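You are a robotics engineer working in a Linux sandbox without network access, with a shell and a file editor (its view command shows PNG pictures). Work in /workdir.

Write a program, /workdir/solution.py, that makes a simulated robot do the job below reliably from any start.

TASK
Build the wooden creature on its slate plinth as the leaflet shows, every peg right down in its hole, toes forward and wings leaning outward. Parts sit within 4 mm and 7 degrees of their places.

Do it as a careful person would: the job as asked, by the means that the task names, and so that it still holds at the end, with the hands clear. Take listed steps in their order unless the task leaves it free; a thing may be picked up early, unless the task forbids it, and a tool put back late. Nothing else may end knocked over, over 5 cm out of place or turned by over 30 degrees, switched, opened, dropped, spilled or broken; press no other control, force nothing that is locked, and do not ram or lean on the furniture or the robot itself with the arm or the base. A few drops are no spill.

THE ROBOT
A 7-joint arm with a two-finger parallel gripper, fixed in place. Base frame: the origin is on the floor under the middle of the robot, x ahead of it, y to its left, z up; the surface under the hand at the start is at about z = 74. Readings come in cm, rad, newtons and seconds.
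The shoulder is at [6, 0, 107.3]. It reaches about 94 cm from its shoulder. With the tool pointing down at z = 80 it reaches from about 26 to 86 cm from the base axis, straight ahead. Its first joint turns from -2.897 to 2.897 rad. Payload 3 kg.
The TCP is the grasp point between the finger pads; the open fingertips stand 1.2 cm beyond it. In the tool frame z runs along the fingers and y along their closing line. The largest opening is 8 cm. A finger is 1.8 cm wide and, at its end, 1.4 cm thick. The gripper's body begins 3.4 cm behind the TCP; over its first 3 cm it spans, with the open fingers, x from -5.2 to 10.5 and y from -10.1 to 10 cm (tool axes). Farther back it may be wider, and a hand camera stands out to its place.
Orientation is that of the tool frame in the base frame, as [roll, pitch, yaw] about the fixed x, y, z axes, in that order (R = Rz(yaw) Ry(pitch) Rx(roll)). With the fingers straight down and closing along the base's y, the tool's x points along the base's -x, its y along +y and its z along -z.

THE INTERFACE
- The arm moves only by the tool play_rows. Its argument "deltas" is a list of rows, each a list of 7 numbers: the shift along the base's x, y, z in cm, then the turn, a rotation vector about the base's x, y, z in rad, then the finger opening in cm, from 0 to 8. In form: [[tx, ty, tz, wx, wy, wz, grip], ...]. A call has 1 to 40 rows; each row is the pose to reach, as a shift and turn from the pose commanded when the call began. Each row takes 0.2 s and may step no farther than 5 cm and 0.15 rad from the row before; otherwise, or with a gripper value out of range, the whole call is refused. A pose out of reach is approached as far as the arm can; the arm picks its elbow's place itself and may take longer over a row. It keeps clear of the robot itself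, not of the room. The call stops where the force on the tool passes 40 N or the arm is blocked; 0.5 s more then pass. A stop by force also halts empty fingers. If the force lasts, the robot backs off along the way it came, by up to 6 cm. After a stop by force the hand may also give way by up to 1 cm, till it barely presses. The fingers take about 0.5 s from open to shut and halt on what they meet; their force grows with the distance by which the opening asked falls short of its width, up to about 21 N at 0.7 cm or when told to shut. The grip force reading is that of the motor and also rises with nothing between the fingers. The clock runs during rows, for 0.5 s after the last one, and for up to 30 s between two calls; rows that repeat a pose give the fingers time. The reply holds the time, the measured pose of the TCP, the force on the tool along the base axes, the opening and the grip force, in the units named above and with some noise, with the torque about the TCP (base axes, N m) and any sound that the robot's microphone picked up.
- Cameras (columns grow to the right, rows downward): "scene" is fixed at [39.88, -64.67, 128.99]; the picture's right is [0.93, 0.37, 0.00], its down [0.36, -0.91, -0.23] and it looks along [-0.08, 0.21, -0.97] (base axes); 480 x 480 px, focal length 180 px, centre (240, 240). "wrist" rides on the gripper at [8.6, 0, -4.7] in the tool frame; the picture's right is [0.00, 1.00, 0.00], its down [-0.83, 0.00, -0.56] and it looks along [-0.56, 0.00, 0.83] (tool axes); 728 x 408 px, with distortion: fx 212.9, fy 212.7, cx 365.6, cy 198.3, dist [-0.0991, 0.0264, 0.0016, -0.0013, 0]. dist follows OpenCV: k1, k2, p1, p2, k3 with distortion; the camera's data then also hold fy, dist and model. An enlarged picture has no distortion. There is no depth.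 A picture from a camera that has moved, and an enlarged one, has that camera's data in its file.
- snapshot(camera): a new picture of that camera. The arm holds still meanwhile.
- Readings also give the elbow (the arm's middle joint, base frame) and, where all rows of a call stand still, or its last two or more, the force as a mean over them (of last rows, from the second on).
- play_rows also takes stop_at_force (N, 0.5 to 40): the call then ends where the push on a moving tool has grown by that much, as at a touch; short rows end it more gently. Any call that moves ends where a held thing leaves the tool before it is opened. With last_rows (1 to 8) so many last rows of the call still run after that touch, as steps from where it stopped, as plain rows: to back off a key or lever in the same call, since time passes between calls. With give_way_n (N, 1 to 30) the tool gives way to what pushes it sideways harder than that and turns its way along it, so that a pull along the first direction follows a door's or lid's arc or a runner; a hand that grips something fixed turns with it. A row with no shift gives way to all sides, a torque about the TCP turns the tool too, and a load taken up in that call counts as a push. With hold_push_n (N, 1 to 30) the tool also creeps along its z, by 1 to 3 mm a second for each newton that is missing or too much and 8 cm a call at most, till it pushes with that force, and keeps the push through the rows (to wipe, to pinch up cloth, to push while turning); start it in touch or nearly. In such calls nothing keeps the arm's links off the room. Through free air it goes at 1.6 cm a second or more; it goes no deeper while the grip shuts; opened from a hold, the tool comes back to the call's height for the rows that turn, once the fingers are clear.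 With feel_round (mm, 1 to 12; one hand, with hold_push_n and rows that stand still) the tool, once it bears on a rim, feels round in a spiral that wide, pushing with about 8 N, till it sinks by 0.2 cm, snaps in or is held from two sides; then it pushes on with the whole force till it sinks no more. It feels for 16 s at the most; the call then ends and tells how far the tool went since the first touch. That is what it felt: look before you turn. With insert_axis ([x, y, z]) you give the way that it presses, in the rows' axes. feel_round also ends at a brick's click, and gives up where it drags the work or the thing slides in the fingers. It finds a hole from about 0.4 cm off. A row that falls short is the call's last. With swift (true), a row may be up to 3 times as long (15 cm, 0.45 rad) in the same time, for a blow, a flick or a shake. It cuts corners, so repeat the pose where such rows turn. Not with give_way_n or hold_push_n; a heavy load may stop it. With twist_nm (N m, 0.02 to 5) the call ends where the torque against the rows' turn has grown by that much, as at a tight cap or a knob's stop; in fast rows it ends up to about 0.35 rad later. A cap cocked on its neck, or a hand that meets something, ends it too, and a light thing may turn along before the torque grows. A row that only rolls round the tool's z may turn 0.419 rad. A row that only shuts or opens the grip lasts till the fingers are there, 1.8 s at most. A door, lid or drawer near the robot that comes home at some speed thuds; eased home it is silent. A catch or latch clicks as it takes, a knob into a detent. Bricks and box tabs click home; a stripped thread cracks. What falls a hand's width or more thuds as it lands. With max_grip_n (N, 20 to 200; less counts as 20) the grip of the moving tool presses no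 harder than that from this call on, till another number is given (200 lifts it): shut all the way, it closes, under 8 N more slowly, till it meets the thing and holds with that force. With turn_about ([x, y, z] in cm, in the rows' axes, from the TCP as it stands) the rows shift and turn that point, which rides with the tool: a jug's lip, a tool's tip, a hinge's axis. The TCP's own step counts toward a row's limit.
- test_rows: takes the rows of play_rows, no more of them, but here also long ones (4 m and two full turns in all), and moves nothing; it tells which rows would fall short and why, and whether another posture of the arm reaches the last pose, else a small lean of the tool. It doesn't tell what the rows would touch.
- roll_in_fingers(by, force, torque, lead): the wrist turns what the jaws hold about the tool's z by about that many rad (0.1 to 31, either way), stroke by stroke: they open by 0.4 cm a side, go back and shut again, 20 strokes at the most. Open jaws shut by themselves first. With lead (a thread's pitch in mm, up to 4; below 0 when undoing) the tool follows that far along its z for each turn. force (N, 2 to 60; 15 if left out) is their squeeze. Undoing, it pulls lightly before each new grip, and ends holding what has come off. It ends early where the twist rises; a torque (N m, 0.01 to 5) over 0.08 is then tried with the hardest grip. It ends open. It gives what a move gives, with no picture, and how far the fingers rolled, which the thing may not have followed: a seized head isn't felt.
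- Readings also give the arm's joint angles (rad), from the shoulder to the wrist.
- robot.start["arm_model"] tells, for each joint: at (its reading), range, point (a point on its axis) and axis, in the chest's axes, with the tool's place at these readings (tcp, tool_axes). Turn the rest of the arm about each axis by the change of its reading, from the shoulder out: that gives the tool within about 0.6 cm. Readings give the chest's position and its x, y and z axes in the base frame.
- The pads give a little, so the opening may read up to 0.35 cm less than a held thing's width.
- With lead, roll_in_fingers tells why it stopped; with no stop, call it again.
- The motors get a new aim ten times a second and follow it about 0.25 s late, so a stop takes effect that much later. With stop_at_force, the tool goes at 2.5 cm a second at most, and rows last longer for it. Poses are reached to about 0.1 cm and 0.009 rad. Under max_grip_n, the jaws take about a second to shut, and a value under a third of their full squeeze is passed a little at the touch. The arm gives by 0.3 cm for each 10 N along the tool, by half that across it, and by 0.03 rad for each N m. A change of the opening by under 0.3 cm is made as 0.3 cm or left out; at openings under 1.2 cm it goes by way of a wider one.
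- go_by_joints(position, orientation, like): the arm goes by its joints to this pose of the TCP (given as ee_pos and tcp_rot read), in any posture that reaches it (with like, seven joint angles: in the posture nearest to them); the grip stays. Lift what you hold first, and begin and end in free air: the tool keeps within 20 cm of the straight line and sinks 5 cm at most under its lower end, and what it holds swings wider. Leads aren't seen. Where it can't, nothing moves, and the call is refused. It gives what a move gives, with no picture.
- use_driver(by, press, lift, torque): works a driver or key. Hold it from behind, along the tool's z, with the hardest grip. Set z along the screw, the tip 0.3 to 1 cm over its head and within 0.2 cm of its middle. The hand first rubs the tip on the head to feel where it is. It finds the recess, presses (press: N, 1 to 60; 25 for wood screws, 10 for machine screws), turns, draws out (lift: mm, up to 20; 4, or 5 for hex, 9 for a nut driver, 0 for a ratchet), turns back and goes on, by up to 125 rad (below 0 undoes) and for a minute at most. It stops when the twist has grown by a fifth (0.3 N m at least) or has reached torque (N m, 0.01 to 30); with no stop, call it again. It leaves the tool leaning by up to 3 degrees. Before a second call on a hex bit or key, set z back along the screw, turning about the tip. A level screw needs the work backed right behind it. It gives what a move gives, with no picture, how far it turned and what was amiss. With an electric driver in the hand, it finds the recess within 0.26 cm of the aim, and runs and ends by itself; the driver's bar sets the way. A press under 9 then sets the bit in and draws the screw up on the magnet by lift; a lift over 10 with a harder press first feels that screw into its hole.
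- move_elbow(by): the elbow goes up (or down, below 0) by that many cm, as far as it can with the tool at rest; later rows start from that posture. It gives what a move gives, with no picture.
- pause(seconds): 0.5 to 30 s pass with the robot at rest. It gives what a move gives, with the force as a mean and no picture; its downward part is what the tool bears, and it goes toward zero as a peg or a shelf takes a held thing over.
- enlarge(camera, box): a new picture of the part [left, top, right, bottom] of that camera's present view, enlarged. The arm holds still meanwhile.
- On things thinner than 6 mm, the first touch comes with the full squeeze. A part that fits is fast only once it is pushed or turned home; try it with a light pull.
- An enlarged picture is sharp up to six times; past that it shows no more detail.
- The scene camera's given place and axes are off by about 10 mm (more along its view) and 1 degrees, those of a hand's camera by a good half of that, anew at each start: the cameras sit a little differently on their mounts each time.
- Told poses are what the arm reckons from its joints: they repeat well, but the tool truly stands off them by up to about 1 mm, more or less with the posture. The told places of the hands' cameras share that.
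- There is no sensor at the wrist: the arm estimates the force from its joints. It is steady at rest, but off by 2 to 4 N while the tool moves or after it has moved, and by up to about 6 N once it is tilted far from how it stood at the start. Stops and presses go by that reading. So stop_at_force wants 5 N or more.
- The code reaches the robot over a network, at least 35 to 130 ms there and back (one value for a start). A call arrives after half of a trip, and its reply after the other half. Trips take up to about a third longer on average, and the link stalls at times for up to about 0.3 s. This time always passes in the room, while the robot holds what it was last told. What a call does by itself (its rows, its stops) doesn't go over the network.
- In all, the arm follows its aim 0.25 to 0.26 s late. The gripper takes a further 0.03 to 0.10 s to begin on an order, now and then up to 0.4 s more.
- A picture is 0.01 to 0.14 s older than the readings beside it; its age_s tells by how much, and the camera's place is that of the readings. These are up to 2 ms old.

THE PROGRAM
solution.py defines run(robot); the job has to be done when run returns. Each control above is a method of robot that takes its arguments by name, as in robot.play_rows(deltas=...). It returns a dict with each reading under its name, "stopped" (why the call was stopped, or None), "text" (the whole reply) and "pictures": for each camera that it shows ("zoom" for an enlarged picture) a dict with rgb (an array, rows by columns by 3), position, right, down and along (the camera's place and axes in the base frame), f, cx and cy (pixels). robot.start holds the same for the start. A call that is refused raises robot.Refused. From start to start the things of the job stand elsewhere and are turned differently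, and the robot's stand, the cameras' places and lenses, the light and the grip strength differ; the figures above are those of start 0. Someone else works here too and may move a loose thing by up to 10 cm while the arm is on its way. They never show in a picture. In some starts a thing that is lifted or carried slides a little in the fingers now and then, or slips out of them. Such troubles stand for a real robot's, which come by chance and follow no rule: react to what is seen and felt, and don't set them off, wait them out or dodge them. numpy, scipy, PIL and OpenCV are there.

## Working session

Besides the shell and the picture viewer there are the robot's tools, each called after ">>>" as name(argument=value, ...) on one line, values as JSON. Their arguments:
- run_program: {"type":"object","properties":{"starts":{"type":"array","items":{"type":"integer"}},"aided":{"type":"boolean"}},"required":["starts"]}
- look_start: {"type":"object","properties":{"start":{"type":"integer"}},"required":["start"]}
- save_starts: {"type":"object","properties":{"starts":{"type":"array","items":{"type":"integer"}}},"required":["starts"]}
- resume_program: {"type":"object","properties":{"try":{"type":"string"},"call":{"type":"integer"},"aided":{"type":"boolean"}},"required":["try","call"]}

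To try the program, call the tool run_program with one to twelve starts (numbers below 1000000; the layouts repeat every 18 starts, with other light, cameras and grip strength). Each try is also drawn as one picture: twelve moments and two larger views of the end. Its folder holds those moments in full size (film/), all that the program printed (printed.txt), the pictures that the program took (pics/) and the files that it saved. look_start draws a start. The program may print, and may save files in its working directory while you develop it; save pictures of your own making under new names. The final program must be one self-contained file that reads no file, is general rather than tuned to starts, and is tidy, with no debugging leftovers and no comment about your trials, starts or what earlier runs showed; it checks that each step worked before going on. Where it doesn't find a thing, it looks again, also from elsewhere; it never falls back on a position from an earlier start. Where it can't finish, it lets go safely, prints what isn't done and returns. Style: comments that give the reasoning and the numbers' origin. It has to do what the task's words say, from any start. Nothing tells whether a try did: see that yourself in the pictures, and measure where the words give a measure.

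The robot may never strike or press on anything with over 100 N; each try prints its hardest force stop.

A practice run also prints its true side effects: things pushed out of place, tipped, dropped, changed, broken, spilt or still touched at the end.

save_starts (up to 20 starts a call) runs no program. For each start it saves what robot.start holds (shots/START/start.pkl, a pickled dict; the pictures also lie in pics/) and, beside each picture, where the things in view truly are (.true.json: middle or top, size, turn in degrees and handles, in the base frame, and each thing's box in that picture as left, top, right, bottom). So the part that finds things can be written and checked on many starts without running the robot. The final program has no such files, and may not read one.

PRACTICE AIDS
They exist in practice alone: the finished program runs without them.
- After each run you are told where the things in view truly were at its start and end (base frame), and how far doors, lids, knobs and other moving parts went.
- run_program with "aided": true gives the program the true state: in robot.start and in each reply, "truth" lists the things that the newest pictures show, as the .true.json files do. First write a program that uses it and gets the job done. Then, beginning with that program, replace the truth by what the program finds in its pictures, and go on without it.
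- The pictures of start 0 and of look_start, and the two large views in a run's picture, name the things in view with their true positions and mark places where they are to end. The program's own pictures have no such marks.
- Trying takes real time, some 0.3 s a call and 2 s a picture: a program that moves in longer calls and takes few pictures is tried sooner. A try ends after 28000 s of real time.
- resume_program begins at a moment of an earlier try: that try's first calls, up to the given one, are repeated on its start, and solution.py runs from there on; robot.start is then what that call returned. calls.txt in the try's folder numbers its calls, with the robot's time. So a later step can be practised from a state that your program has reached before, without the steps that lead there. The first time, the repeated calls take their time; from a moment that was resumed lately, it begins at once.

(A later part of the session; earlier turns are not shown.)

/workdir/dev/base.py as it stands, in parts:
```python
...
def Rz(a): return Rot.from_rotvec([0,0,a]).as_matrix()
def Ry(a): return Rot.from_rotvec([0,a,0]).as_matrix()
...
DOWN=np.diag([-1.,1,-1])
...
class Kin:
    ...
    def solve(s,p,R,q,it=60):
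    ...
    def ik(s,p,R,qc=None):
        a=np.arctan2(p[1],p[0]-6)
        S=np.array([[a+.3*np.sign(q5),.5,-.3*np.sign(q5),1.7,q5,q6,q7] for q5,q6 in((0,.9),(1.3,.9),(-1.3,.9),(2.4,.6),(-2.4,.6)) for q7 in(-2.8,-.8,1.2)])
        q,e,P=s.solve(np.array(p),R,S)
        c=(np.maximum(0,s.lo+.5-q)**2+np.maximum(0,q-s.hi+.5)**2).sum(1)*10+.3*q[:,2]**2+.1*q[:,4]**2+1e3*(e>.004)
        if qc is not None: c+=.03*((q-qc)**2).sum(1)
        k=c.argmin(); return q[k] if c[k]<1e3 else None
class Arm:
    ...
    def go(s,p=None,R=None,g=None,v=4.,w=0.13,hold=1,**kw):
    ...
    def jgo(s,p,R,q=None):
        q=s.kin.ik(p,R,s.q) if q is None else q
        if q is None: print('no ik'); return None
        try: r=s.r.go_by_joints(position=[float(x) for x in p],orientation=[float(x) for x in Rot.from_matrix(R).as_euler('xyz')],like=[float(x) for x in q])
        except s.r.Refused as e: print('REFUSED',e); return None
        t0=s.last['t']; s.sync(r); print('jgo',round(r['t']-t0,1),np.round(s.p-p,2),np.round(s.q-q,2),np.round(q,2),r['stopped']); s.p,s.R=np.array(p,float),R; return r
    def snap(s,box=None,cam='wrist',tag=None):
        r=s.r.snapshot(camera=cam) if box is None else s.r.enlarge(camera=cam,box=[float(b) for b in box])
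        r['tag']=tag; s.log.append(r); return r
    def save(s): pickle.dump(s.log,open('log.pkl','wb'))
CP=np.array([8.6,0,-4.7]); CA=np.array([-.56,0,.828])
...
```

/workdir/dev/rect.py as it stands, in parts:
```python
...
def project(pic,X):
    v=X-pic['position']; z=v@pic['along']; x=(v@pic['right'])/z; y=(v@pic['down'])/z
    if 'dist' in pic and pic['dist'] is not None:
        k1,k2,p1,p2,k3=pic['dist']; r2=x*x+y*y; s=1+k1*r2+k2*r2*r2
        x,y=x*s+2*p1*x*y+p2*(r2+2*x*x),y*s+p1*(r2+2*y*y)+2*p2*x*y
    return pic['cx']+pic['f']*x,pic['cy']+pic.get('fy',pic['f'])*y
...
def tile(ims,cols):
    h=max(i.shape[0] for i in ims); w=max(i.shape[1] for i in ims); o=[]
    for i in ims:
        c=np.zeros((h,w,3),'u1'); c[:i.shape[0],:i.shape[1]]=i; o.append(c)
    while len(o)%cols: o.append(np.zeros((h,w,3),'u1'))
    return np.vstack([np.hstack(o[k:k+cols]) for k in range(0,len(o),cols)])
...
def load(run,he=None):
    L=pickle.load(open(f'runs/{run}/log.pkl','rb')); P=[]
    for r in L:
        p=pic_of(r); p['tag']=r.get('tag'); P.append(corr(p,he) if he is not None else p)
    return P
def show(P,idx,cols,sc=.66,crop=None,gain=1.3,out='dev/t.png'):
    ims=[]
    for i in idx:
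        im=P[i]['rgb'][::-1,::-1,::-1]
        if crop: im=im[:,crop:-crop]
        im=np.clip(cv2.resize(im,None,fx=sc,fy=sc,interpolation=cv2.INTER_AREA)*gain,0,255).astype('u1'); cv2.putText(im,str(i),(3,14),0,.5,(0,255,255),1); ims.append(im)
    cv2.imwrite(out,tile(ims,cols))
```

View /workdir/dev/t.png

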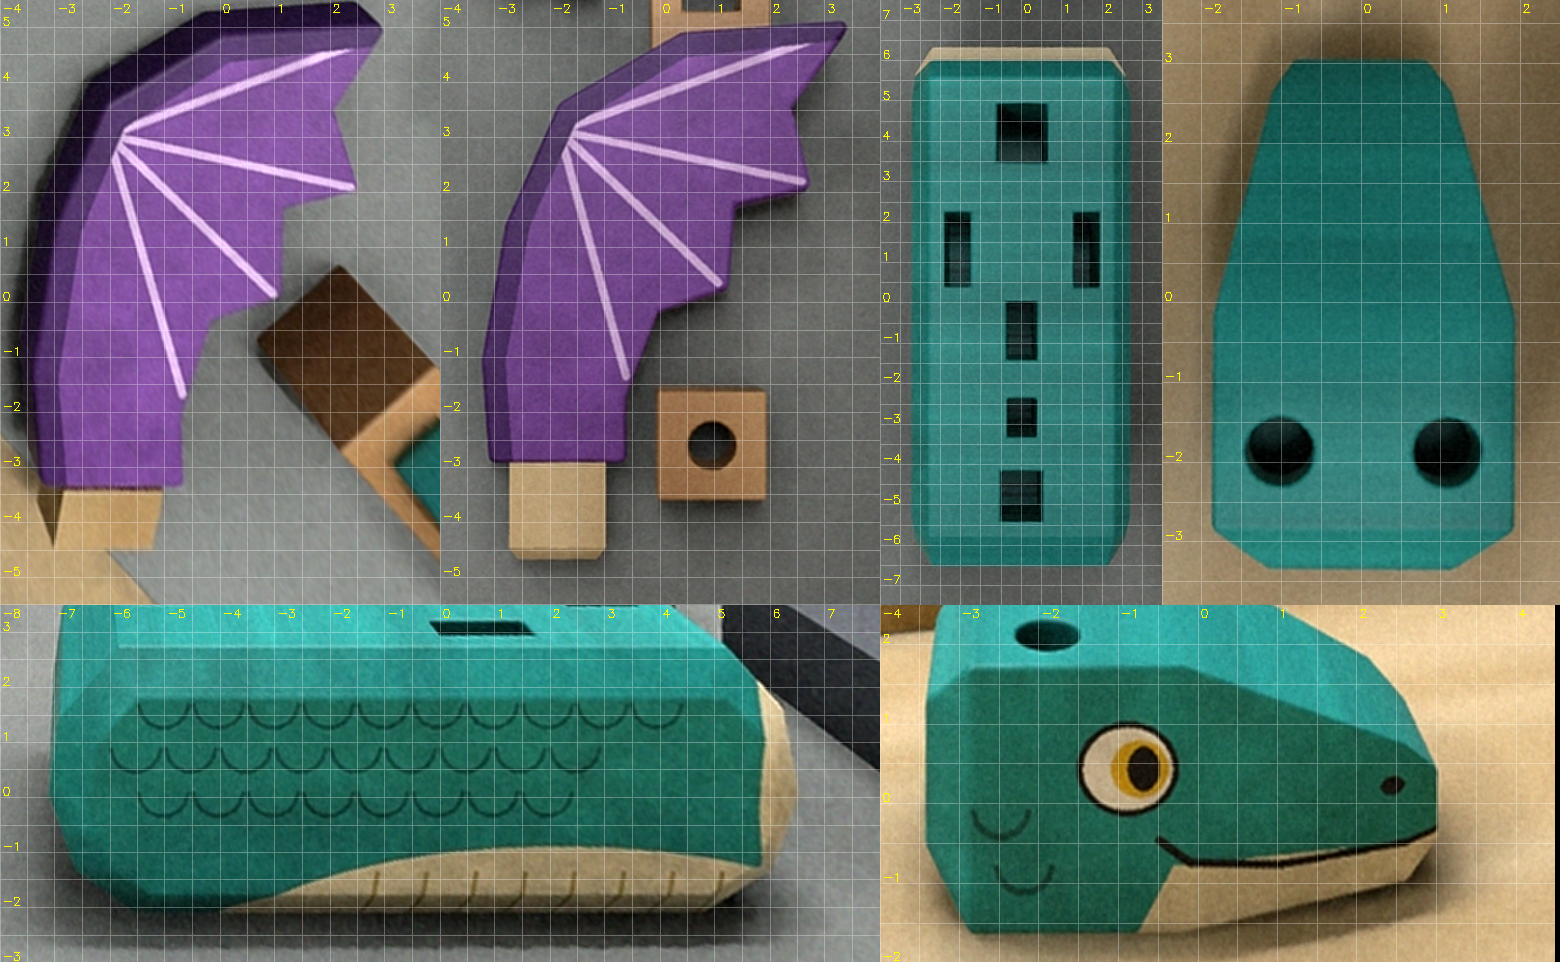

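```bash
cd /workdir
mkdir -p dev/src; cat > dev/src/10_geometry.py <<'E'
"""Builds the wooden creature on its slate plinth, in the order of the leaflet.

Every part has a measured model. The wrist camera is calibrated on the plinth, the parts are
found by colour and their models are fitted to the pictures' edges. For each part a grasp is
chosen that is clear of everything both where it lies and where it goes; if there is none, the
part is first stood in its holder on the parts board or laid down anew. Its place in the fingers
is measured before it is set in, and its seat is checked afterwards.

Units: cm, rad, N. Poses are 4 x 4 matrices. A part's own frame has x toward the creature's nose,
y to its left and z up, and its origin is where the part bears on the one below it.
"""
import itertools

import cv2
import numpy as np
from scipy.spatial import ConvexHull
from scipy.spatial.transform import Rotation

EX, EY, EZ = np.eye(3)


# ---------------------------------------------------------------------------- geometry

def unit(v):
    v = np.asarray(v, float)
    return v / np.maximum(np.linalg.norm(v, axis=-1, keepdims=True), 1e-12)


def turn(vector):
    return cv2.Rodrigues(np.asarray(vector, float))[0]


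def turn_vector(R):
    return Rotation.from_matrix(R).as_rotvec()


def turn_onto(a, b):
    """The shortest turn that takes direction a onto direction b."""
    axis = np.cross(a, b)
    if np.linalg.norm(axis) < 1e-9:
        axis = np.cross(a, np.eye(3)[np.argmin(np.abs(a))])
    return turn(unit(axis) * np.arccos(np.clip(np.dot(unit(a), unit(b)), -1, 1)))


def pose(p=(0, 0, 0), R=np.eye(3)):
    T = np.eye(4)
    T[:3, :3], T[:3, 3] = R, p
    return T


def inverse(T):
    return pose(-T[:3, :3].T @ T[:3, 3], T[:3, :3].T)


def carry(T, points):
    return np.asarray(points) @ T[:3, :3].T + T[:3, 3]


def shifted(T, by):
    return pose(T[:3, 3] + by, T[:3, :3])


def turned_about(T, R, centre):
    return pose(centre + R @ (T[:3, 3] - centre), R @ T[:3, :3])


def heading(T):
    return np.arctan2(T[1, 0], T[0, 0])


def between(A, B, t):
    R = turn(t * turn_vector(B[:3, :3] @ A[:3, :3].T)) @ A[:3, :3]
    return pose(A[:3, 3] + t * (B[:3, 3] - A[:3, 3]), R)


def apart(A, B):
    """Distance and angle between two poses."""
    return np.linalg.norm(A[:3, 3] - B[:3, 3]), np.linalg.norm(turn_vector(B[:3, :3] @ A[:3, :3].T))


def convex_pieces(outline):
    """Cuts a counter-clockwise polygon into convex ones; gives lists of its corner numbers."""
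    def left(a, b, c):
        (ux, uy), (vx, vy) = outline[b] - outline[a], outline[c] - outline[a]
        return ux * vy - uy * vx

    def split(ring):
        n = len(ring)
        hollow = [k for k in range(n) if left(ring[k - 1], ring[k], ring[(k + 1) % n]) < -1e-9]
        if not hollow:
            return [ring]
        ring = ring[hollow[0]:] + ring[:hollow[0]]
        a = ring[0]
        for k in sorted(range(2, n - 1), key=lambda k: np.linalg.norm(outline[ring[k]] - outline[a])):
            b = ring[k]
            inward = left(a, ring[1], b) > 0 or left(ring[-1], a, b) > 0
            crossed = any(left(a, b, c) * left(a, b, d) < 0 and left(c, d, a) * left(c, d, b) < 0
                          for c, d in zip(ring, ring[1:] + [a]))
            if inward and not crossed:
                return split(ring[:k + 1]) + split(ring[k:] + [a])
        return [ring]
    return split(list(range(len(outline))))


def rectangle(length, width, z, x=0.0, y=0.0):
    return np.array([[x + sx * length / 2, y + sy * width / 2, z]
                     for sx, sy in ((1, -1), (1, 1), (-1, 1), (-1, -1))])


def circle(radius, z, x=0.0, y=0.0, n=20):
    a = np.arange(n) * 2 * np.pi / n
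    return np.c_[x + radius * np.cos(a), y + radius * np.sin(a), np.full(n, z)]


class Shape:
    """A rigid thing: convex pieces (to draw it and to hide things) and the edges that show.

    An edge is an OUTLINE, seen where one of its two faces is turned away from the camera, a RIM,
    where a face meets a dark hole, or a SEAM, where a peg leaves the painted wood.
    """
    OUTLINE, RIM, SEAM = range(3)

    def __init__(self, colour):
        self.colour, self.pieces, self.edges = colour, [], []

    def _edge(self, a, b, n1, n2, kind, colour, rounding=0.0):
        self.edges.append((a, b, n1, n2, kind, colour or self.colour, rounding))

    def loft(self, rings, colour=None, rounding=0.0, pieces=None):
        """A solid through rings of corresponding corners, each counter-clockwise about the way on."""
        rings = np.asarray(rings, float)
        ahead = np.roll(rings, -1, 1)
        sides = unit(np.cross(ahead[1:] - rings[:-1], rings[1:] - ahead[:-1]))
        caps = unit(np.cross(rings, ahead).sum(1))
        faces = np.concatenate([-caps[:1, None] + 0 * sides[:1], sides, caps[-1:, None] + 0 * sides[:1]])
        for i, k in np.ndindex(rings.shape[:2]):
            self._edge(rings[i, k], ahead[i, k], faces[i, k], faces[i + 1, k], self.OUTLINE, colour, rounding)
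            if i:
                self._edge(rings[i - 1, k], rings[i, k], faces[i, k - 1], faces[i, k], self.OUTLINE, colour, rounding)
        for corners in pieces or [slice(None)]:
            self.pieces.append((rings[:, corners].reshape(-1, 3), colour or self.colour))
        return self

    def plate(self, outline, thickness, colour=None, rounding=0.08, lean=0.0):
        """A counter-clockwise (x, z) outline sawn from a board; lean is its shift in y per cm of height."""
        outline = np.asarray(outline, float)
        x, z = outline.T
        rings = [np.c_[x, side * thickness / 2 + lean * z, z] for side in (1, -1)]
        return self.loft(rings, colour, rounding, convex_pieces(outline))

    def peg(self, length, width, root, tip, x=0.0, chamfer=(0.15, 0.3)):
        """A square peg from height root to height tip, with a chamfered end."""
        inset, run = chamfer
        rings = [rectangle(length, width, root, x), rectangle(length, width, tip - np.sign(tip - root) * run, x),
                 rectangle(length - 2 * inset, width - 2 * inset, tip, x)]
        self.loft(rings if tip > root else rings[::-1], "peg")
        for a, b in zip(rings[0], np.roll(rings[0], -1, 0)):
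            side = unit(np.cross(b - a, EZ))
            self._edge(a, b, side, side, self.SEAM, "peg")
        return self

    def hole(self, ring, up=1):
        for a, b in zip(ring, np.roll(ring, -1, 0)):
            self._edge(a, b, up * EZ, unit(np.cross(EZ, b - a)), self.RIM, None)
        return self

    def done(self, step=0.15):
        """Samples the edges and the skin, and works out each piece's bounding planes."""
        a, b, n1, n2, kind, colour, rounding = map(np.array, zip(*self.edges))
        counts = np.ceil(np.linalg.norm(b - a, axis=1) / step).astype(int)
        k = np.repeat(np.arange(len(a)), counts)
        t = np.concatenate([(np.arange(n) + 0.5) / n for n in counts])[:, None]
        self.samples = dict(edge=k, t=t, at=a[k] + t * (b - a)[k], along=unit(b - a)[k], n1=n1[k], n2=n2[k],
                            kind=kind[k], colour=colour[k], rounding=rounding[k])
        self.planes = [np.unique(ConvexHull(p).equations.round(5), axis=0) for p, _ in self.pieces]
        self.corners = np.vstack([p for p, _ in self.pieces])
        self.middle = (self.corners.min(0) + self.corners.max(0)) / 2
        self.radius = np.linalg.norm(self.corners - self.middle, axis=1).max()
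        return self

    def hides(self, eye, points, slack=0.03):
        """Which points are hidden from the eye by this shape (all in its own frame)."""
        hidden = np.zeros(len(points), bool)
        for planes in self.planes:
            d0 = points @ planes[:, :3].T + planes[:, 3] + slack
            d1 = planes[:, :3] @ eye + planes[:, 3] + slack
            t = d0 / np.where(np.abs(d0 - d1) < 1e-9, 1e-9, d0 - d1)
            enter = np.where(d0 > 0, np.where(d1 > 0, 2, t), 0).max(1)
            leave = np.where((d0 <= 0) & (d1 > 0), t, 1).min(1)
            hidden |= enter < leave
        return hidden
E
cat > dev/params0.py <<'E'
import numpy as np
PAR=dict(
 fleg=dict(o=[(-.97,0),(1.58,0),(1.41,.7),(.64,1.0),(.57,1.9),(1.0,3.3),(1.15,4.6),(-1.23,4.6),(-1.26,3.8),(-.92,2.4),(-1.04,1)],t=1.4,pb=[1,1,1.2],pt=[1,1,1.1,0],ch=[.15,.25],r=.08),
 hleg=dict(o=[(-1.2,0),(2.09,0),(1.82,.7),(.37,.85),(.27,1.75),(1.37,2.75),(1.72,3.8),(1.52,4.6),(-2.03,4.6),(-2.28,3.65),(-2.13,2.65),(-1.36,1.7),(-1.43,.85)],t=1.4,pb=[1.6,1,1.2],pt=[1.6,1,1.1,-.25],ch=[.15,.3],r=.08),
 neck=dict(o=[(-1.27,0),(1.2,0),(2.05,1.55),(2.5,3),(.3,3),(-.65,1.55)],t=2.5,pb=[1.4,1.2,1.8],pt=[1,1,2.2,1.55],ch=[.15,.3],r=.15),
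 red=dict(o=[(-1,0),(1,0),(.8,1.35),(0,2.6),(-.95,3.25),(-1.25,1.55)],t=.7,pb=[1.4,.7,1.8],ch=[.15,.3],r=.08),
 orange=dict(o=[(-.72,0),(.72,0),(.65,.9),(0,1.85),(-.72,2.3),(-.95,1.15)],t=.7,pb=[.9,.7,1.8],ch=[.15,.3],r=.08),
 wing=dict(o=[(-1.23,0),(1.23,0),(1.35,1.84),(.95,4.35),(-.03,6.53),(-2.23,7.78),(-5.23,7.9),(-4.28,6.42),(-4.57,4.98),(-3.26,4.6),(-3.06,3.15),(-1.86,2.71),(-1.26,1.47)],t=.7,lean=.27,pb=[1.8,.6,1.8],ch=[.12,.25],r=.06),
 tail=dict(o=[(-1.5,0),(.8,0),(.25,1.1),(-1.3,1.2),(-2.4,1.8),(-3.1,2.6),(-3.15,3.2),(-4.47,3.02),(-3.95,1.55),(-2.6,.35)],
    o2=[(-4.47,3.02),(-3.08,3.43),(-2,4.85),(-2.87,4.97),(-2.53,6.77),(-3.58,6.18),(-4.25,7.7),(-4.67,6.23),(-5.83,6.85),(-5.2,5.13),(-6.25,5.2),(-5.53,3.68)],t=1.2,pb=[1.2,1,1.8],ch=[.15,.3],r=.08),
)
E
cat dev/base.py > solution.py; cat >> solution.py <<'E'
def look(a,R,t,d,u,v,z,tag):
    """puts t at distance d in the camera direction (u,v) (tangents)"""
    A=R@np.array([[0,1,0],[-.828,0,-.56],[-.56,0,.828]]).T
    ray=A@np.array([u,v,1.]); ray/=np.linalg.norm(ray)
    p=np.array(t)-d*ray-R@CP
    if p[2]<83: print('low',tag,p); return
    q=a.kin.ik(p,R,a.q)
    if q is None: print(tag,'no ik'); return
    if a.p[2]<93: a.go([a.p[0],a.p[1],94])
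    if a.jgo([p[0],p[1],max(p[2],94)],R,q) is None: return
    a.go(p,R); cx,cy=365.6+212.9*u,198.3+212.7*v
    l=np.clip(cx-364/z,0,728-728/z); tp=np.clip(cy-204/z,0,408-408/z)
    r=a.snap([l,tp,l+728/z,tp+408/z],tag=tag); r['q']=a.q; r['last']={k:a.last[k] for k in('ee_pos','tcp_rot')}
def run(robot):
    a=Arm(robot); t=[58.5,7,77.2]
    for az,ti,d,u,v,z in [(0,0,24,0,-.2,2.2),(0,0,28,-.75,-.2,2),(0,0,28,.75,-.2,2),(0,0,15,0,.05,1.6),(0,0,20,0,-.55,2),(1.57,0,24,0,-.2,2),(-1.57,0,24,0,-.2,2),(3.1,0,24,0,-.2,2.2),(0,-.6,22,0,-.2,2.2),(0,.5,24,0,0,2.2),(1.57,-.6,22,0,-.2,2),(-1.57,-.6,22,0,-.2,2)]:
        look(a,Rz(az)@Ry(ti)@DOWN,t,d,u,v,z,'cal')
    for y in (-24,-10,7,22,36):
        for x in (59,73):
            look(a,DOWN,[x,y,76],22,0,-.55,2.4,'board')
    for tg,t,z in (('neck',[70.7,23.5,76],4),('lwing',[76,-2.6,75],3),('fleg2',[70.9,30.9,75.3],4),('tail',[75,-8.8,80],2.6),('hleg',[74.8,9.9,78],4)):
        for az in (0,1.5,-1.5): look(a,Rz(az)@DOWN,t,19,0,-.45,z,tg)
    for g in (8,4,1.5,0):
        a.go(g=g,hold=5); r=a.snap([230,230,500,382] if g>3 else [300,250,430,323],tag=('finger',a.last['opening']))
    a.save()
E
```

```text
(no output)
```

>>> run_program(starts=[3])

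```text
start 3: the program ran to its end; ended at 175 s after 133 calls; force stops 0; side effects: none; picture: runs/010_start3/film.png
truly, at the start (base frame, cm): slim front leg middle [67.7, -4.1, 75.3], turned 49.0 degrees; slim front leg middle [70.9, 30.9, 75.3], turned 29.0 degrees; big hind leg middle [74.8, 9.9, 78.0], turned -25.0 degrees; big hind leg middle [80.1, -15.8, 78.0], turned -43.0 degrees; creature body middle [56.0, -13.6, 77.1], turned -90.0 degrees; creature neck middle [70.7, 23.5, 75.8], turned -2.0 degrees; plumed tail middle [75.0, -8.8, 79.7], turned -90.0 degrees; red crest middle [65.0, -25.1, 77.1], turned -90.0 degrees; orange crest middle [56.0, -25.6, 76.6], turned -90.0 degrees; left wing middle [76.0, -2.6, 74.9], turned -138.0 degrees; right wing middle [64.1, 34.8, 75.7], turned 0.0 degrees; yellow ruff middle [56.0, 32.5, 75.9], turned -90.0 degrees; creature head middle [44.1, 33.5, 75.7], turned -77.0 degrees; cream horn middle [60.8, 27.7, 75.3], turned -61.0 degrees; cream horn middle [74.0, 47.3, 74.7], turned -58.0 degrees; slate plinth middle [58.5, 7.0, 75.9], turned -90.0 degrees
truly, at the end (base frame, cm): slim front leg middle [67.7, -4.1, 75.3], turned 49.0 degrees; slim front leg middle [70.9, 30.9, 75.3], turned 29.0 degrees; big hind leg middle [74.8, 9.9, 78.0], turned -25.0 degrees; creature body middle [56.0, -13.6, 77.1], turned -90.0 degrees; creature neck middle [70.7, 23.5, 75.8], turned -2.0 degrees; plumed tail middle [75.0, -8.8, 79.7], turned -90.0 degrees; red crest middle [65.0, -25.1, 77.1], turned -90.0 degrees; orange crest middle [56.0, -25.6, 76.6], turned -90.0 degrees; left wing middle [76.0, -2.6, 74.9], turned -138.0 degrees; right wing middle [64.1, 34.8, 75.7], turned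 0.0 degrees; yellow ruff middle [56.0, 32.5, 75.9], turned -90.0 degrees; creature head middle [44.1, 33.5, 75.7], turned -77.0 degrees; model parts board middle [66.0, 7.0, 75.2], turned -90.0 degrees; creature leaflet middle [93.5, 12.0, 87.3], turned -90.0 degrees; slate plinth middle [58.5, 7.0, 75.9], turned -90.0 degrees
01  0.02 -0.   -0.02  0.01  0.01] [-0.13  0.76 -0.01  1.3   0.01  1.08 -0.14] None
jgo 2.0 [-0.03  0.06  0.05] [-0.01 -0.02  0.02  0.   -0.01  0.01  0.01] [ 0.1   0.32  0.02  2.02 -0.01  0.8   0.12] None
jgo 1.9 [0.04 0.   0.01] [-0.   -0.01  0.01 -0.   -0.    0.01  0.  ] [ 0.08  0.74  0.02  1.33 -0.01  1.07  0.1 ] None
jgo 1.8 [-0.02  0.02  0.04] [-0.01 -0.01  0.01 -0.   -0.01  0.01  0.  ] [ 0.34  0.42  0.01  1.87 -0.01  0.86  0.36] None
jgo 2.0 [ 0.06 -0.04  0.01] [-0.   -0.01  0.   -0.01  0.    0.01 -0.  ] [ 0.28  0.87  0.01  1.11 -0.01  1.17  0.3 ] None
jgo 2.3 [ 0.09 -0.16 -0.05] [-0.01 -0.01  0.01 -0.   -0.    0.01  0.  ] [ 0.54  0.59  0.01  1.58 -0.01  0.97  0.55] None
board no ik
jgo 2.0 [-0.08  0.08 -0.06] [ 0.03 -0.05 -0.03 -0.01  0.03  0.06 -0.01] [ 0.31  0.78  0.02  1.34 -0.01  1.02  0.33] None
jgo 2.6 [ 0.02  0.01 -0.02] [-0.01 -0.05  0.01 -0.02 -0.    0.07  0.  ] [ 0.38  0.69  0.04  1.51 -0.03  0.95 -1.06] None
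jgo 4.4 [0.   0.01 0.01] [ 0.07 -0.05 -0.09 -0.02  0.03  0.08 -0.02] [ 0.49  0.59 -0.25  1.69  0.18  0.88  1.66] None
jgo 3.0 [-0.02 -0.05 -0.01] [ 0.01 -0.06 -0.01 -0.03  0.01  0.09 -0.01] [-0.03  0.85 -0.01  1.24  0.01  1.05 -0.04] None
jgo 2.7 [0.01 0.02 0.02] [-0.01 -0.07  0.01 -0.02 -0.    0.09  0.  ] [-0.    0.68  0.05  1.55 -0.04  0.91 -1.44] None
jgo 4.5 [0.03 0.02 0.06] [-0.03 -0.07  0.04 -0.02 -0.04  0.09  0.02] [-0.04  0.69 -0.09  1.53  0.07  0.92  1.35] None
jgo 2.0 [ 0.02  0.05 -0.01] [ 0.04 -0.05 -0.06 -0.04  0.05  0.09 -0.02] [ 0.39  0.91  0.04  1.13 -0.04  1.1   0.43] None
jgo 2.6 [ 0.01 -0.01  0.02] [ 0.04 -0.06 -0.05 -0.02  0.04  0.08 -0.02] [ 0.48  0.82  0.04  1.29 -0.04  1.03 -0.98] None
jgo 4.4 [ 0.03 -0.01  0.01] [ 0.06 -0.05 -0.08 -0.03  0.02  0.09 -0.01] [ 0.69  0.7  -0.39  1.56  0.31  0.94  1.7 ] None
jgo 3.2 [ 0.01 -0.05 -0.05] [ 0.02  0.   -0.03 -0.01  0.03  0.01 -0.01] [-0.09  0.77 -0.05  1.25  0.04  1.12 -0.13] None
jgo 2.6 [ 0.02 -0.02  0.01] [-0.02  0.    0.02 -0.   -0.01 -0.    0.  ] [-0.08  0.58  0.04  1.58 -0.03  0.98 -1.53] None
jgo 4.6 [ 0.02 -0.01 -0.  ] [ 0.01  0.   -0.02  0.    0.01 -0.   -0.01] [-0.14  0.62 -0.07  1.51  0.05  1.01  1.27] None
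jgo 2.3 [ 0.02  0.04 -0.01] [ 0.02 -0.02 -0.02 -0.02  0.02  0.04 -0.  ] [ 0.1   0.79  0.04  1.27 -0.03  1.08  0.15] None
jgo 2.6 [0.03 0.04 0.07] [-0.01 -0.02  0.02 -0.01 -0.01  0.04  0.01] [ 0.18  0.65  0.05  1.52 -0.03  0.97 -1.26] None
jgo 4.4 [-0.01 -0.02  0.05] [ 0.03 -0.03 -0.04 -0.01  0.02  0.03 -0.02] [ 0.14  0.6  -0.09  1.6   0.06  0.94  1.53] None
```

```bash
cd /workdir
cat > dev/colours.py <<'E'
import sys; sys.path.insert(0,'dev')
from rect import *
import glob
np.set_printoptions(suppress=True,linewidth=200,precision=2)
Ls=pickle.load(open('dev/layouts.pkl','rb')); out={}
for d in sorted(glob.glob('shots/*'),key=lambda s:int(s.split('/')[1])):
    i=int(d.split('/')[1]); p=pickle.load(open(d+'/start.pkl','rb'))['pictures']['wrist']; T=list(Ls[i%18].values())
    ruff=[t for t in T if 'ruff' in t['name']][0]; a=np.radians(ruff['yaw']); R=np.array([[np.cos(a),-np.sin(a),0],[np.sin(a),np.cos(a),0],[0,0,1]])
    o=np.array(ruff['centre'])-R@[-25.5,-2.5,0]; o[2]=0
    def col(X,r=2,pick=None):
        u,v=project(p,np.array(X)); u,v=int(u),int(v)
        if not(r<u<728-r and r<v<290): return np.full(3,np.nan)
        w=p['rgb'][v-r:v+r+1,u-r:u+r+1].reshape(-1,3).astype(float)
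        if pick is None: return np.median(w,0)
        return np.median(w[np.argsort(-(np.log(w+10)@pick))[:6]],0)
    mat=np.nanmedian([col(o+R@[x,y,74.6]) for x,y in((-13,-5),(-18,0),(0,9),(11,-5),(28,1),(-28,3),(5,12),(-8,9))],0)
    f=lambda n:[t['centre'] for t in T if n in t['name']]
    row=dict(wood=np.nanmedian([col(o+R@[x,-13,74]) for x in(-20,-10,0,10,20)],0),plinth=col(o+R@[0,3,77.2]),teal=col(o+R@[23,-4,79.6],3,[-1,1,0]),purple=col(f('left wing')[0],6,[.5,-1,.5]),
      yellow=col(np.array(f('ruff')[0])+[1.4,0,.3]),cream=col(f('horn')[0],9,[0,0,1]),red=col(np.array(f('red c')[0])+[0,0,1],7,[1,-1,0]) if f('red c') else np.full(3,np.nan),holder=col(o+R@[-15,6.5,75.8],6,[1,0,-1]))
    for k,c in row.items():
        c=c/mat*100; l=np.log(c+10); out.setdefault(k,[]).append([l[0]-l[1],l[2]-l[1],np.log(c.mean()/100)])
    out.setdefault('mat',[]).append([np.log(mat[0]/mat[1]),np.log(mat[2]/mat[1]),mat[1]])
for k,v in out.items(): print(k,*np.nanpercentile(v,[0,10,50,90,100],axis=0).T)
E
python3 dev/colours.py 2>/dev/null
```

```text
wood [0.09 0.12 0.15 0.21 0.26] [-0.23 -0.22 -0.2  -0.18 -0.15] [0.08 0.2  0.26 0.3  0.33]
plinth [-0.02 -0.01  0.01  0.05  0.09] [0.03 0.04 0.07 0.08 0.12] [-0.3  -0.28 -0.24 -0.2  -0.06]
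teal [-1.9  -1.41 -0.94 -0.81 -0.69] [-0.05 -0.04 -0.01 -0.    0.02] [-1.08 -0.94 -0.2  -0.04 -0.  ]
purple [0.37 0.42 0.49 0.56 0.58] [-0.25  0.54  0.65  0.7   0.71] [-1.18 -0.26 -0.14 -0.05  0.01]
yellow [0.02 0.13 0.19 0.27 0.31] [-1.13 -1.07 -0.82 -0.35 -0.1 ] [-0.17 -0.    0.11  0.18  0.19]
cream [-0.02  0.05  0.09  0.15  0.19] [-0.17 -0.16 -0.14 -0.11 -0.07] [0.25 0.33 0.39 0.47 0.54]
red [0.88 0.99 1.08 1.23 1.35] [-0.72 -0.59 -0.48 -0.33 -0.29] [-1.11 -1.05 -0.81 -0.57 -0.44]
holder [0.26 0.34 0.44 0.59 0.7 ] [-1.15 -0.96 -0.64 -0.48 -0.35] [-1.82 -1.64 -1.05 -0.5  -0.38]
mat [-0.13 -0.1  -0.05  0.03  0.06] [-0.12 -0.09 -0.05 -0.    0.04] [100.5  109.7  134.5  161.45 168.  ]
```

```bash
cd /workdir; cat > dev/src/30_vision.py <<'E'


# ---------------------------------------------------------------------------- pictures

def ramp(x, low, high):
    return np.clip((x - low) / (high - low), 0, 1)


def tint(rgb):
    """Redness, blueness and lightness of colours that are scaled so that the grey mat reads 100."""
    r, g, b = np.moveaxis(np.log(np.maximum(rgb, 0) + 10), -1, 0)
    return r - g, b - g, (r + g + b) / 3 - np.log(110)


def likeness(colour, rgb):
    """From 0 to 1, how much pixels look like a paint. The ramps lie between the paints' measured tints."""
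    red, blue, light = tint(rgb)
    if colour == "teal":
        return ramp(-red, 0.2, 0.45)
    if colour == "purple":
        return ramp(blue, 0.15, 0.35) * ramp(red, 0.03, 0.15)
    if colour == "yellow":
        return ramp(-blue, 0.6, 0.85) * ramp(-red, -0.42, -0.3)
    if colour == "orange":
        return ramp(red - blue, 0.95, 1.25) * ramp(red, 0.3, 0.42) * ramp(-blue - 0.7 * red, 0.0, 0.2)
    if colour == "red":
        return ramp(red, 0.65, 0.9)
    if colour in ("peg", "holder"):
        return ramp(red - blue, 0.15, 0.35) * ramp(-red, -0.9, -0.7) * ramp(-blue, 0.0, 0.1)
    if colour == "cream":
        return ramp(red - blue, 0.05, 0.14) * ramp(-red, -0.3, -0.2) * ramp(-blue, 0.0, 0.06)
    if colour == "grey":
        return ramp(-np.hypot(red, blue), -0.22, -0.1)
    return np.ones_like(light)


class View:
    """A picture as an ideal pinhole camera would have taken it, and that camera's pose."""

    def __init__(self, picture, mount=np.eye(4), grey=(130, 130, 130)):
        self.f, self.centre = picture["f"], np.array([picture["cx"], picture["cy"]]) - 0.5
        self.raw = picture["rgb"]
        if picture.get("dist") is not None:
            lens = np.array([[self.f, 0, self.centre[0]], [0, picture["fy"], self.centre[1]], [0, 0, 1]])
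            ideal = lens.copy()
            ideal[1, 1] = self.f
            self.raw = cv2.undistort(self.raw, lens, np.asarray(picture["dist"], float), None, ideal)
        self.size = np.array(self.raw.shape[1::-1])
        axes = Rotation.from_matrix(np.c_[picture["right"], picture["down"], picture["along"]]).as_matrix()
        self.told = pose(picture["position"], axes)
        self.T = self.told @ mount
        self.rgb = cv2.GaussianBlur(self.raw.astype(np.float32), (0, 0), 0.7) * (100 / np.float32(grey))
        self.blockers = []      # (shape, pose) of what may stand in the line of sight
        self.masks = {}

    def project(self, points, T=None):
        """Pixels and depths."""
        T = self.T if T is None else T
        local = (points - T[:3, 3]) @ T[:3, :3]
        depth = np.maximum(local[..., 2], 0.5)
        return self.centre + self.f * local[..., :2] / depth[..., None], depth

    def on_level(self, pixels, z):
        ray = np.insert((np.asarray(pixels) - self.centre) / self.f, 2, 1, axis=-1) @ self.T[:3, :3].T
        return self.T[:3, 3] + ray * ((z - self.T[2, 3]) / np.minimum(ray[..., 2:], -1e-3))

    def shows(self, pixels, border=2):
        return np.all((pixels > border) & (pixels < self.size - 1 - border), axis=-1)

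    def sample(self, pixels, image=None):
        pixels = pixels.astype(np.float32)
        return cv2.remap(self.rgb if image is None else image, pixels[..., 0], pixels[..., 1],
                         cv2.INTER_LINEAR, borderMode=cv2.BORDER_REPLICATE)

    def mask(self, colour):
        if colour not in self.masks:
            self.masks[colour] = likeness(colour, self.rgb).astype(np.float32)
        return self.masks[colour]


# ---------------------------------------------------------------------------- fitting models to edges

def visible_edges(view, shape, T):
    """The edge samples that the view should show: their numbers, their places, and the way outward."""
    s = shape.samples
    eye = carry(inverse(T), view.T[:3, 3])
    sight = unit(eye - s["at"])
    f1, f2 = (s["n1"] * sight).sum(1), (s["n2"] * sight).sum(1)
    outline = s["kind"] == Shape.OUTLINE
    k = np.flatnonzero(np.where(outline, f1 * f2 < 0, f1 > 0.2) & (np.abs((s["along"] * sight).sum(1)) < 0.95))
    k = k[view.shows(view.project(carry(T, s["at"][k]))[0], 6)]
    k = k[~shape.hides(eye, s["at"][k])]
    n1, n2, kind = s["n1"][k], s["n2"][k], s["kind"][k, None]
    out = unit(np.cross(s["along"][k], sight[k]))
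    toward = np.where(kind == Shape.OUTLINE, n1 + n2, np.where(kind == Shape.RIM, n2, -np.sign(
        shape.middle[2] - s["at"][k, 2:]) * -EZ))
    out *= np.sign((out * toward).sum(1))[:, None]
    # A rounded edge stands back from the sharp one by its radius times this.
    back = ((n1 + n2) * out).sum(1) / np.maximum(1 + (n1 * n2).sum(1), 0.3) - 1
    at = s["at"][k] - out * (s["rounding"][k] * np.maximum(back, 0))[:, None]
    clear = np.ones(len(k), bool)
    for other, where in view.blockers:
        if other is not shape or apart(where, T)[0] > 1.5:
            into = inverse(where)
            clear &= ~other.hides(carry(into, view.T[:3, 3]), carry(into @ T, at + 0.05 * sight[k]))
    return k[clear], at[clear], out[clear]


def match_edges(view, shape, T, reach):
    """Searches across each visible edge, up to reach cm either way, for its image.

    Gives the samples' numbers and own places, the pixels found, the search directions and weights.
    """
    k, at, out = visible_edges(view, shape, T)
    if len(k) == 0:
        return k, at, np.zeros((0, 2)), np.zeros((0, 2)), np.zeros(0)
    s = shape.samples
    u, depth = view.project(carry(T, at))
    along = unit(view.project(carry(T, at + 0.01 * s["along"][k]))[0] - u)
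    normal = np.c_[along[:, 1], -along[:, 0]]
    normal *= np.sign((normal * (view.project(carry(T, at + 0.01 * out))[0] - u)).sum(1))[:, None]
    span = max(reach * view.f / np.median(depth), 1.5)
    step = max(0.75, span / 16)
    half = int(np.ceil(span / step))
    offsets = np.arange(-half - 4, half + 5) * step
    line = u[:, None] + offsets[None, :, None] * normal[:, None]
    rgb = sum(view.sample(line + t * along[:, None]) for t in (-1.5, 0, 1.5)) / 3
    red, blue, light = tint(rgb)

    def jump(x, d):
        return x[:, 4 + d:x.shape[1] - 4 + d] - x[:, 4 - d:x.shape[1] - 4 - d]

    kind, colour = s["kind"][k, None], s["colour"][k]
    # Shadows change lightness alone, so along outlines a change of hue counts for more.
    strength = np.where(kind == Shape.RIM, np.maximum(-jump(light, 2), 0),
                        np.sqrt(jump(red, 2) ** 2 + jump(blue, 2) ** 2 + 0.3 * jump(light, 2) ** 2))
    like = np.ones(light.shape)
    for c in set(colour):
        like[colour == c] = likeness(c, rgb[colour == c])
    painted = (colour != "any")[:, None] & (kind != Shape.RIM)
    fits = np.where(painted, (0.1 + 0.9 * like[:, :-8]) * (1 - 0.65 * like[:, 8:]), 0.5)
    score = strength / (strength + 0.12) * fits
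    best = (score * np.exp(-0.4 * (offsets[4:-4] / span) ** 2) * (1 + 0.1 * np.log(strength + 0.01))).argmax(1)
    # Blur mixes the two sides' colours, so the edge lies at the centre of the change in plain RGB.
    rows = np.arange(len(k))[:, None]
    near = rgb[rows, best[:, None] + np.arange(9)]
    slope = np.maximum((np.diff(near, axis=1) * unit(near[:, 6] - near[:, 2])[:, None]).sum(2), 0) ** 2
    slope *= np.exp(-0.5 * ((np.arange(8) - 3.5) / 2.5) ** 2)
    found = offsets[best + 4] + step * (slope @ (np.arange(8) - 3.5)) / (slope.sum(1) + 1e-6)
    return k, at, u + found[:, None] * normal, normal, ramp(score[rows[:, 0], best], 0.05, 0.3)


def fit(shape, T, views, reaches=(0.5, 0.3, 0.15, 0.1), prior=None, spread=(1, 1, 1, 0.3, 0.3, 0.3), frame=None):
    """Moves a model until its edges lie on those of the views; gives its pose and the share that agrees.

    spread says how far it may be from the prior pose: shifts of the frame's origin and turns about
    it, in the frame's axes (if left out, the model's middle with the base's axes).
    """
    prior = T if prior is None else prior
    frame = pose(carry(prior, shape.middle)) if frame is None else frame
    axes, pivot = frame[:3, :3], carry(inverse(prior), frame[:3, 3])
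    stiffness = 1 / np.square(spread)
    agree = 0.0
    for reach in reaches:
        matches = [(v, *match_edges(v, shape, T, reach)[1:]) for v in views]
        if sum(len(m[1]) for m in matches) < 10:
            return T, 0.0
        for _ in range(5):
            rows, errors, weights = [], [], []
            for view, at, found, normal, weight in matches:
                X = carry(T, at)
                u, depth = view.project(X)
                g = np.c_[normal, -(normal * (u - view.centre)).sum(1) / view.f] @ view.T[:3, :3].T
                rows.append(np.c_[g @ axes, np.cross(X - carry(T, pivot), g) @ axes])
                errors.append((normal * (found - u)).sum(1) * depth / view.f)
                weights.append(weight)
            J, e, w = np.vstack(rows), np.concatenate(errors), np.concatenate(weights)
            # Neighbouring samples share their errors, so each counts as good to 0.7 mm only.
            robust = w / (1 + (e / max(0.3 * reach, 0.03)) ** 2) ** 2 / 0.07 ** 2
            gone = np.r_[(carry(T, pivot) - frame[:3, 3]) @ axes, turn_vector(T[:3, :3] @ prior[:3, :3].T) @ axes]
            x = np.linalg.solve(J.T @ (robust[:, None] * J) + np.diag(stiffness), J.T @ (robust * e) - stiffness * gone)
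            T = shifted(turned_about(T, turn(axes @ x[3:]), carry(T, pivot)), axes @ x[:3])
        agree = float(np.mean((w > 0.3) & (np.abs(e) < 0.06)))
    return T, agree
E
cat > dev/lib.py <<'E'
import sys,glob,pickle
sys.path.insert(0,'/workdir/dev')
def src(*pre):
    g={}
    for f in sorted(glob.glob('/workdir/dev/src/*.py')):
        if not pre or f.split('/')[-1][:2] in pre: exec(compile(open(f).read(),f,'exec'),g)
    return {k:v for k,v in g.items() if not k.startswith('__')}
import numpy as np, cv2
np.set_printoptions(suppress=True,linewidth=200,precision=3)
from rect import tile
def pics(run):
    L=pickle.load(open(f'/workdir/runs/{run}/log.pkl','rb')); P=[]
    for r in L:
        p=list(r['pictures'].values())[0]; p['tag']=r.get('tag'); p['q']=r.get('q'); P.append(p)
    return P
def overlay(G,view,items,reach=.1,sc=1.5,crop=True,pad=25):
    im=np.clip(cv2.resize(view.rgb,None,fx=sc,fy=sc)*1.3,0,255).astype('u1')[...,::-1].copy(); U=[]
    for shape,T in items:
        k,at,found,n,w=G['match_edges'](view,shape,T,reach); u=view.project(G['carry'](T,at))[0]; U.append(u)
        for a,b,ww in zip(u,found,w):
            ok=ww>.3 and np.linalg.norm(a-b)*view.project(T[:3,3])[1]/view.f<.06
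            cv2.circle(im,tuple(((a+.5)*sc*16-8).astype(int)),20,(0,255,0) if ok else (0,0,255),-1,cv2.LINE_AA,4)
    U=np.vstack(U)
    if crop and len(U):
        a=np.maximum((U.min(0)*sc-pad).astype(int),0); b=(U.max(0)*sc+pad).astype(int); im=im[a[1]:b[1],a[0]:b[0]]
    return im
def sheet(ims,h=300,W=1700,out='/workdir/dev/t.png'):
    rows=[[]];w=0
    for i in ims:
        s=min(h/i.shape[0],2*h/i.shape[1]); i=cv2.resize(i,None,fx=s,fy=s,interpolation=cv2.INTER_AREA); c=np.zeros((h+1,i.shape[1]+2,3),'u1'); c[:i.shape[0],:i.shape[1]]=i[:h+1]
        if w+c.shape[1]>W: rows.append([]); w=0
        rows[-1].append(c); w+=c.shape[1]
    cv2.imwrite(out,tile([np.hstack(r) for r in rows],1))
E
cat > dev/cal1.py <<'E'
from lib import *
G=src('10','30'); globals().update(G)
from scipy.optimize import least_squares
pl=Shape('any').loft([rectangle(17,9.6,-2.6),rectangle(17,9.6,0)])
for y in(-1.5,1.5): pl.hole(rectangle(1.09,1.09,0,4,y)).hole(rectangle(1.69,1.09,0,-3.4,y))
pl.done()
P=[p for p in pics('010_start3') if p['tag']=='cal']
x=np.r_[-.31,.7,0,.003,.002,.004,58.5,7,77.2,0,0,np.pi/2]
def mk(x): return pose(x[:3],turn(x[3:6])),pose(x[6:9],turn(x[9:12]))
V=[View(p,grey=(115,116,114)) for p in P]
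for reach in(.5,.3,.15,.1):
    M,T=mk(x)
    for v in V: v.T=v.told@M
    ms=[match_edges(v,pl,T,reach) for v in V]
    def res(x):
        M,T=mk(x); o=[]
        for v,(k,at,f,n,w) in zip(V,ms):
            u,d=v.project(carry(T,at),v.told@M); o.append(((f-u)*n).sum(1)*d/v.f*w)
        return np.concatenate(o)
    s=least_squares(res,x,loss='cauchy',f_scale=reach*.3); x=s.x; print(x,np.median(abs(s.fun)))
np.save('dev/he3.npy',x[:6])
M,T=mk(x)
for v,p in zip(V,P):
    v.T=v.told@M; T2,a=fit(pl,T,[v],(.15,.1),spread=(1,1,.03,.002,.002,.1)); print(T2[:3,3]-T[:3,3],turn_vector(T2[:3,:3]@T[:3,:3].T),round(a,2),p['q'].round(1))
sheet([overlay(G,v,[(pl,T)]) for v in V[:8]],220)
E
python3 dev/cal1.py
```

```text
[-0.377  0.707  0.035  0.004  0.007  0.004 58.536  6.964 77.188 -0.002 -0.001  1.57 ] 0.016440094552648384
[-0.386  0.702  0.033  0.004  0.008  0.004 58.537  6.963 77.189 -0.002 -0.001  1.571] 0.015213101237294765
[-0.39   0.696  0.031  0.003  0.008  0.004 58.538  6.963 77.193 -0.001 -0.001  1.571] 0.013172625965491753
[-0.392  0.692  0.033  0.003  0.008  0.004 58.538  6.963 77.195 -0.001 -0.001  1.571] 0.012428464037381421
[ 0.    -0.005 -0.012] [-0.  0.  0.] 0.97 [ 0.2  0.1 -0.1  2.3  0.   0.7  0.1]
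[-0.004 -0.011 -0.021] [0.001 0.001 0.001] 0.78 [ 0.4  0.3  0.   2.1 -0.   0.8  0.4]
[ 0.017  0.011 -0.021] [-0.001  0.     0.   ] 0.87 [-0.1  0.1 -0.1  2.3  0.   0.7 -0.2]
[ 0.02  -0.003 -0.012] [0.    0.001 0.   ] 0.99 [ 0.1  0.3 -0.   2.3  0.   0.5  0.1]
[-0.017 -0.018  0.014] [-0.     0.    -0.001] 0.97 [ 0.1  0.3 -0.   2.   0.   0.8  0.1]
[-0.014  0.048 -0.016] [ 0.  0. -0.] 0.94 [ 0.   0.1  0.1  2.3 -0.   0.8 -1.4]
[ 0.027 -0.009  0.032] [ 0.001  0.    -0.   ] 0.86 [ 0.2  0.1 -0.1  2.3  0.   0.7  1.7]
[ 0.005 -0.005  0.018] [ 0.  0. -0.] 0.98 [ 0.   0.1  0.1  2.2 -0.   0.8 -2.9]
[ 0.075  0.004 -0.005] [-0.001  0.001  0.   ] 0.88 [ 1.7  0.3 -1.3  2.5  2.3  0.1 -1.8]
[-0.005  0.055  0.004] [-0.  0.  0.] 0.92 [ 0.2  0.5 -0.1  1.7  0.1  1.4  0.1]
[ 0.01  -0.014  0.013] [-0.    -0.    -0.001] 1.0 [-0.3  0.3  0.1  2.2  0.7  0.9 -2.3]
[-0.005  0.015  0.004] [0.    0.001 0.   ] 0.99 [ 1.6  0.9 -1.2  2.   0.4  1.   1.7]
```

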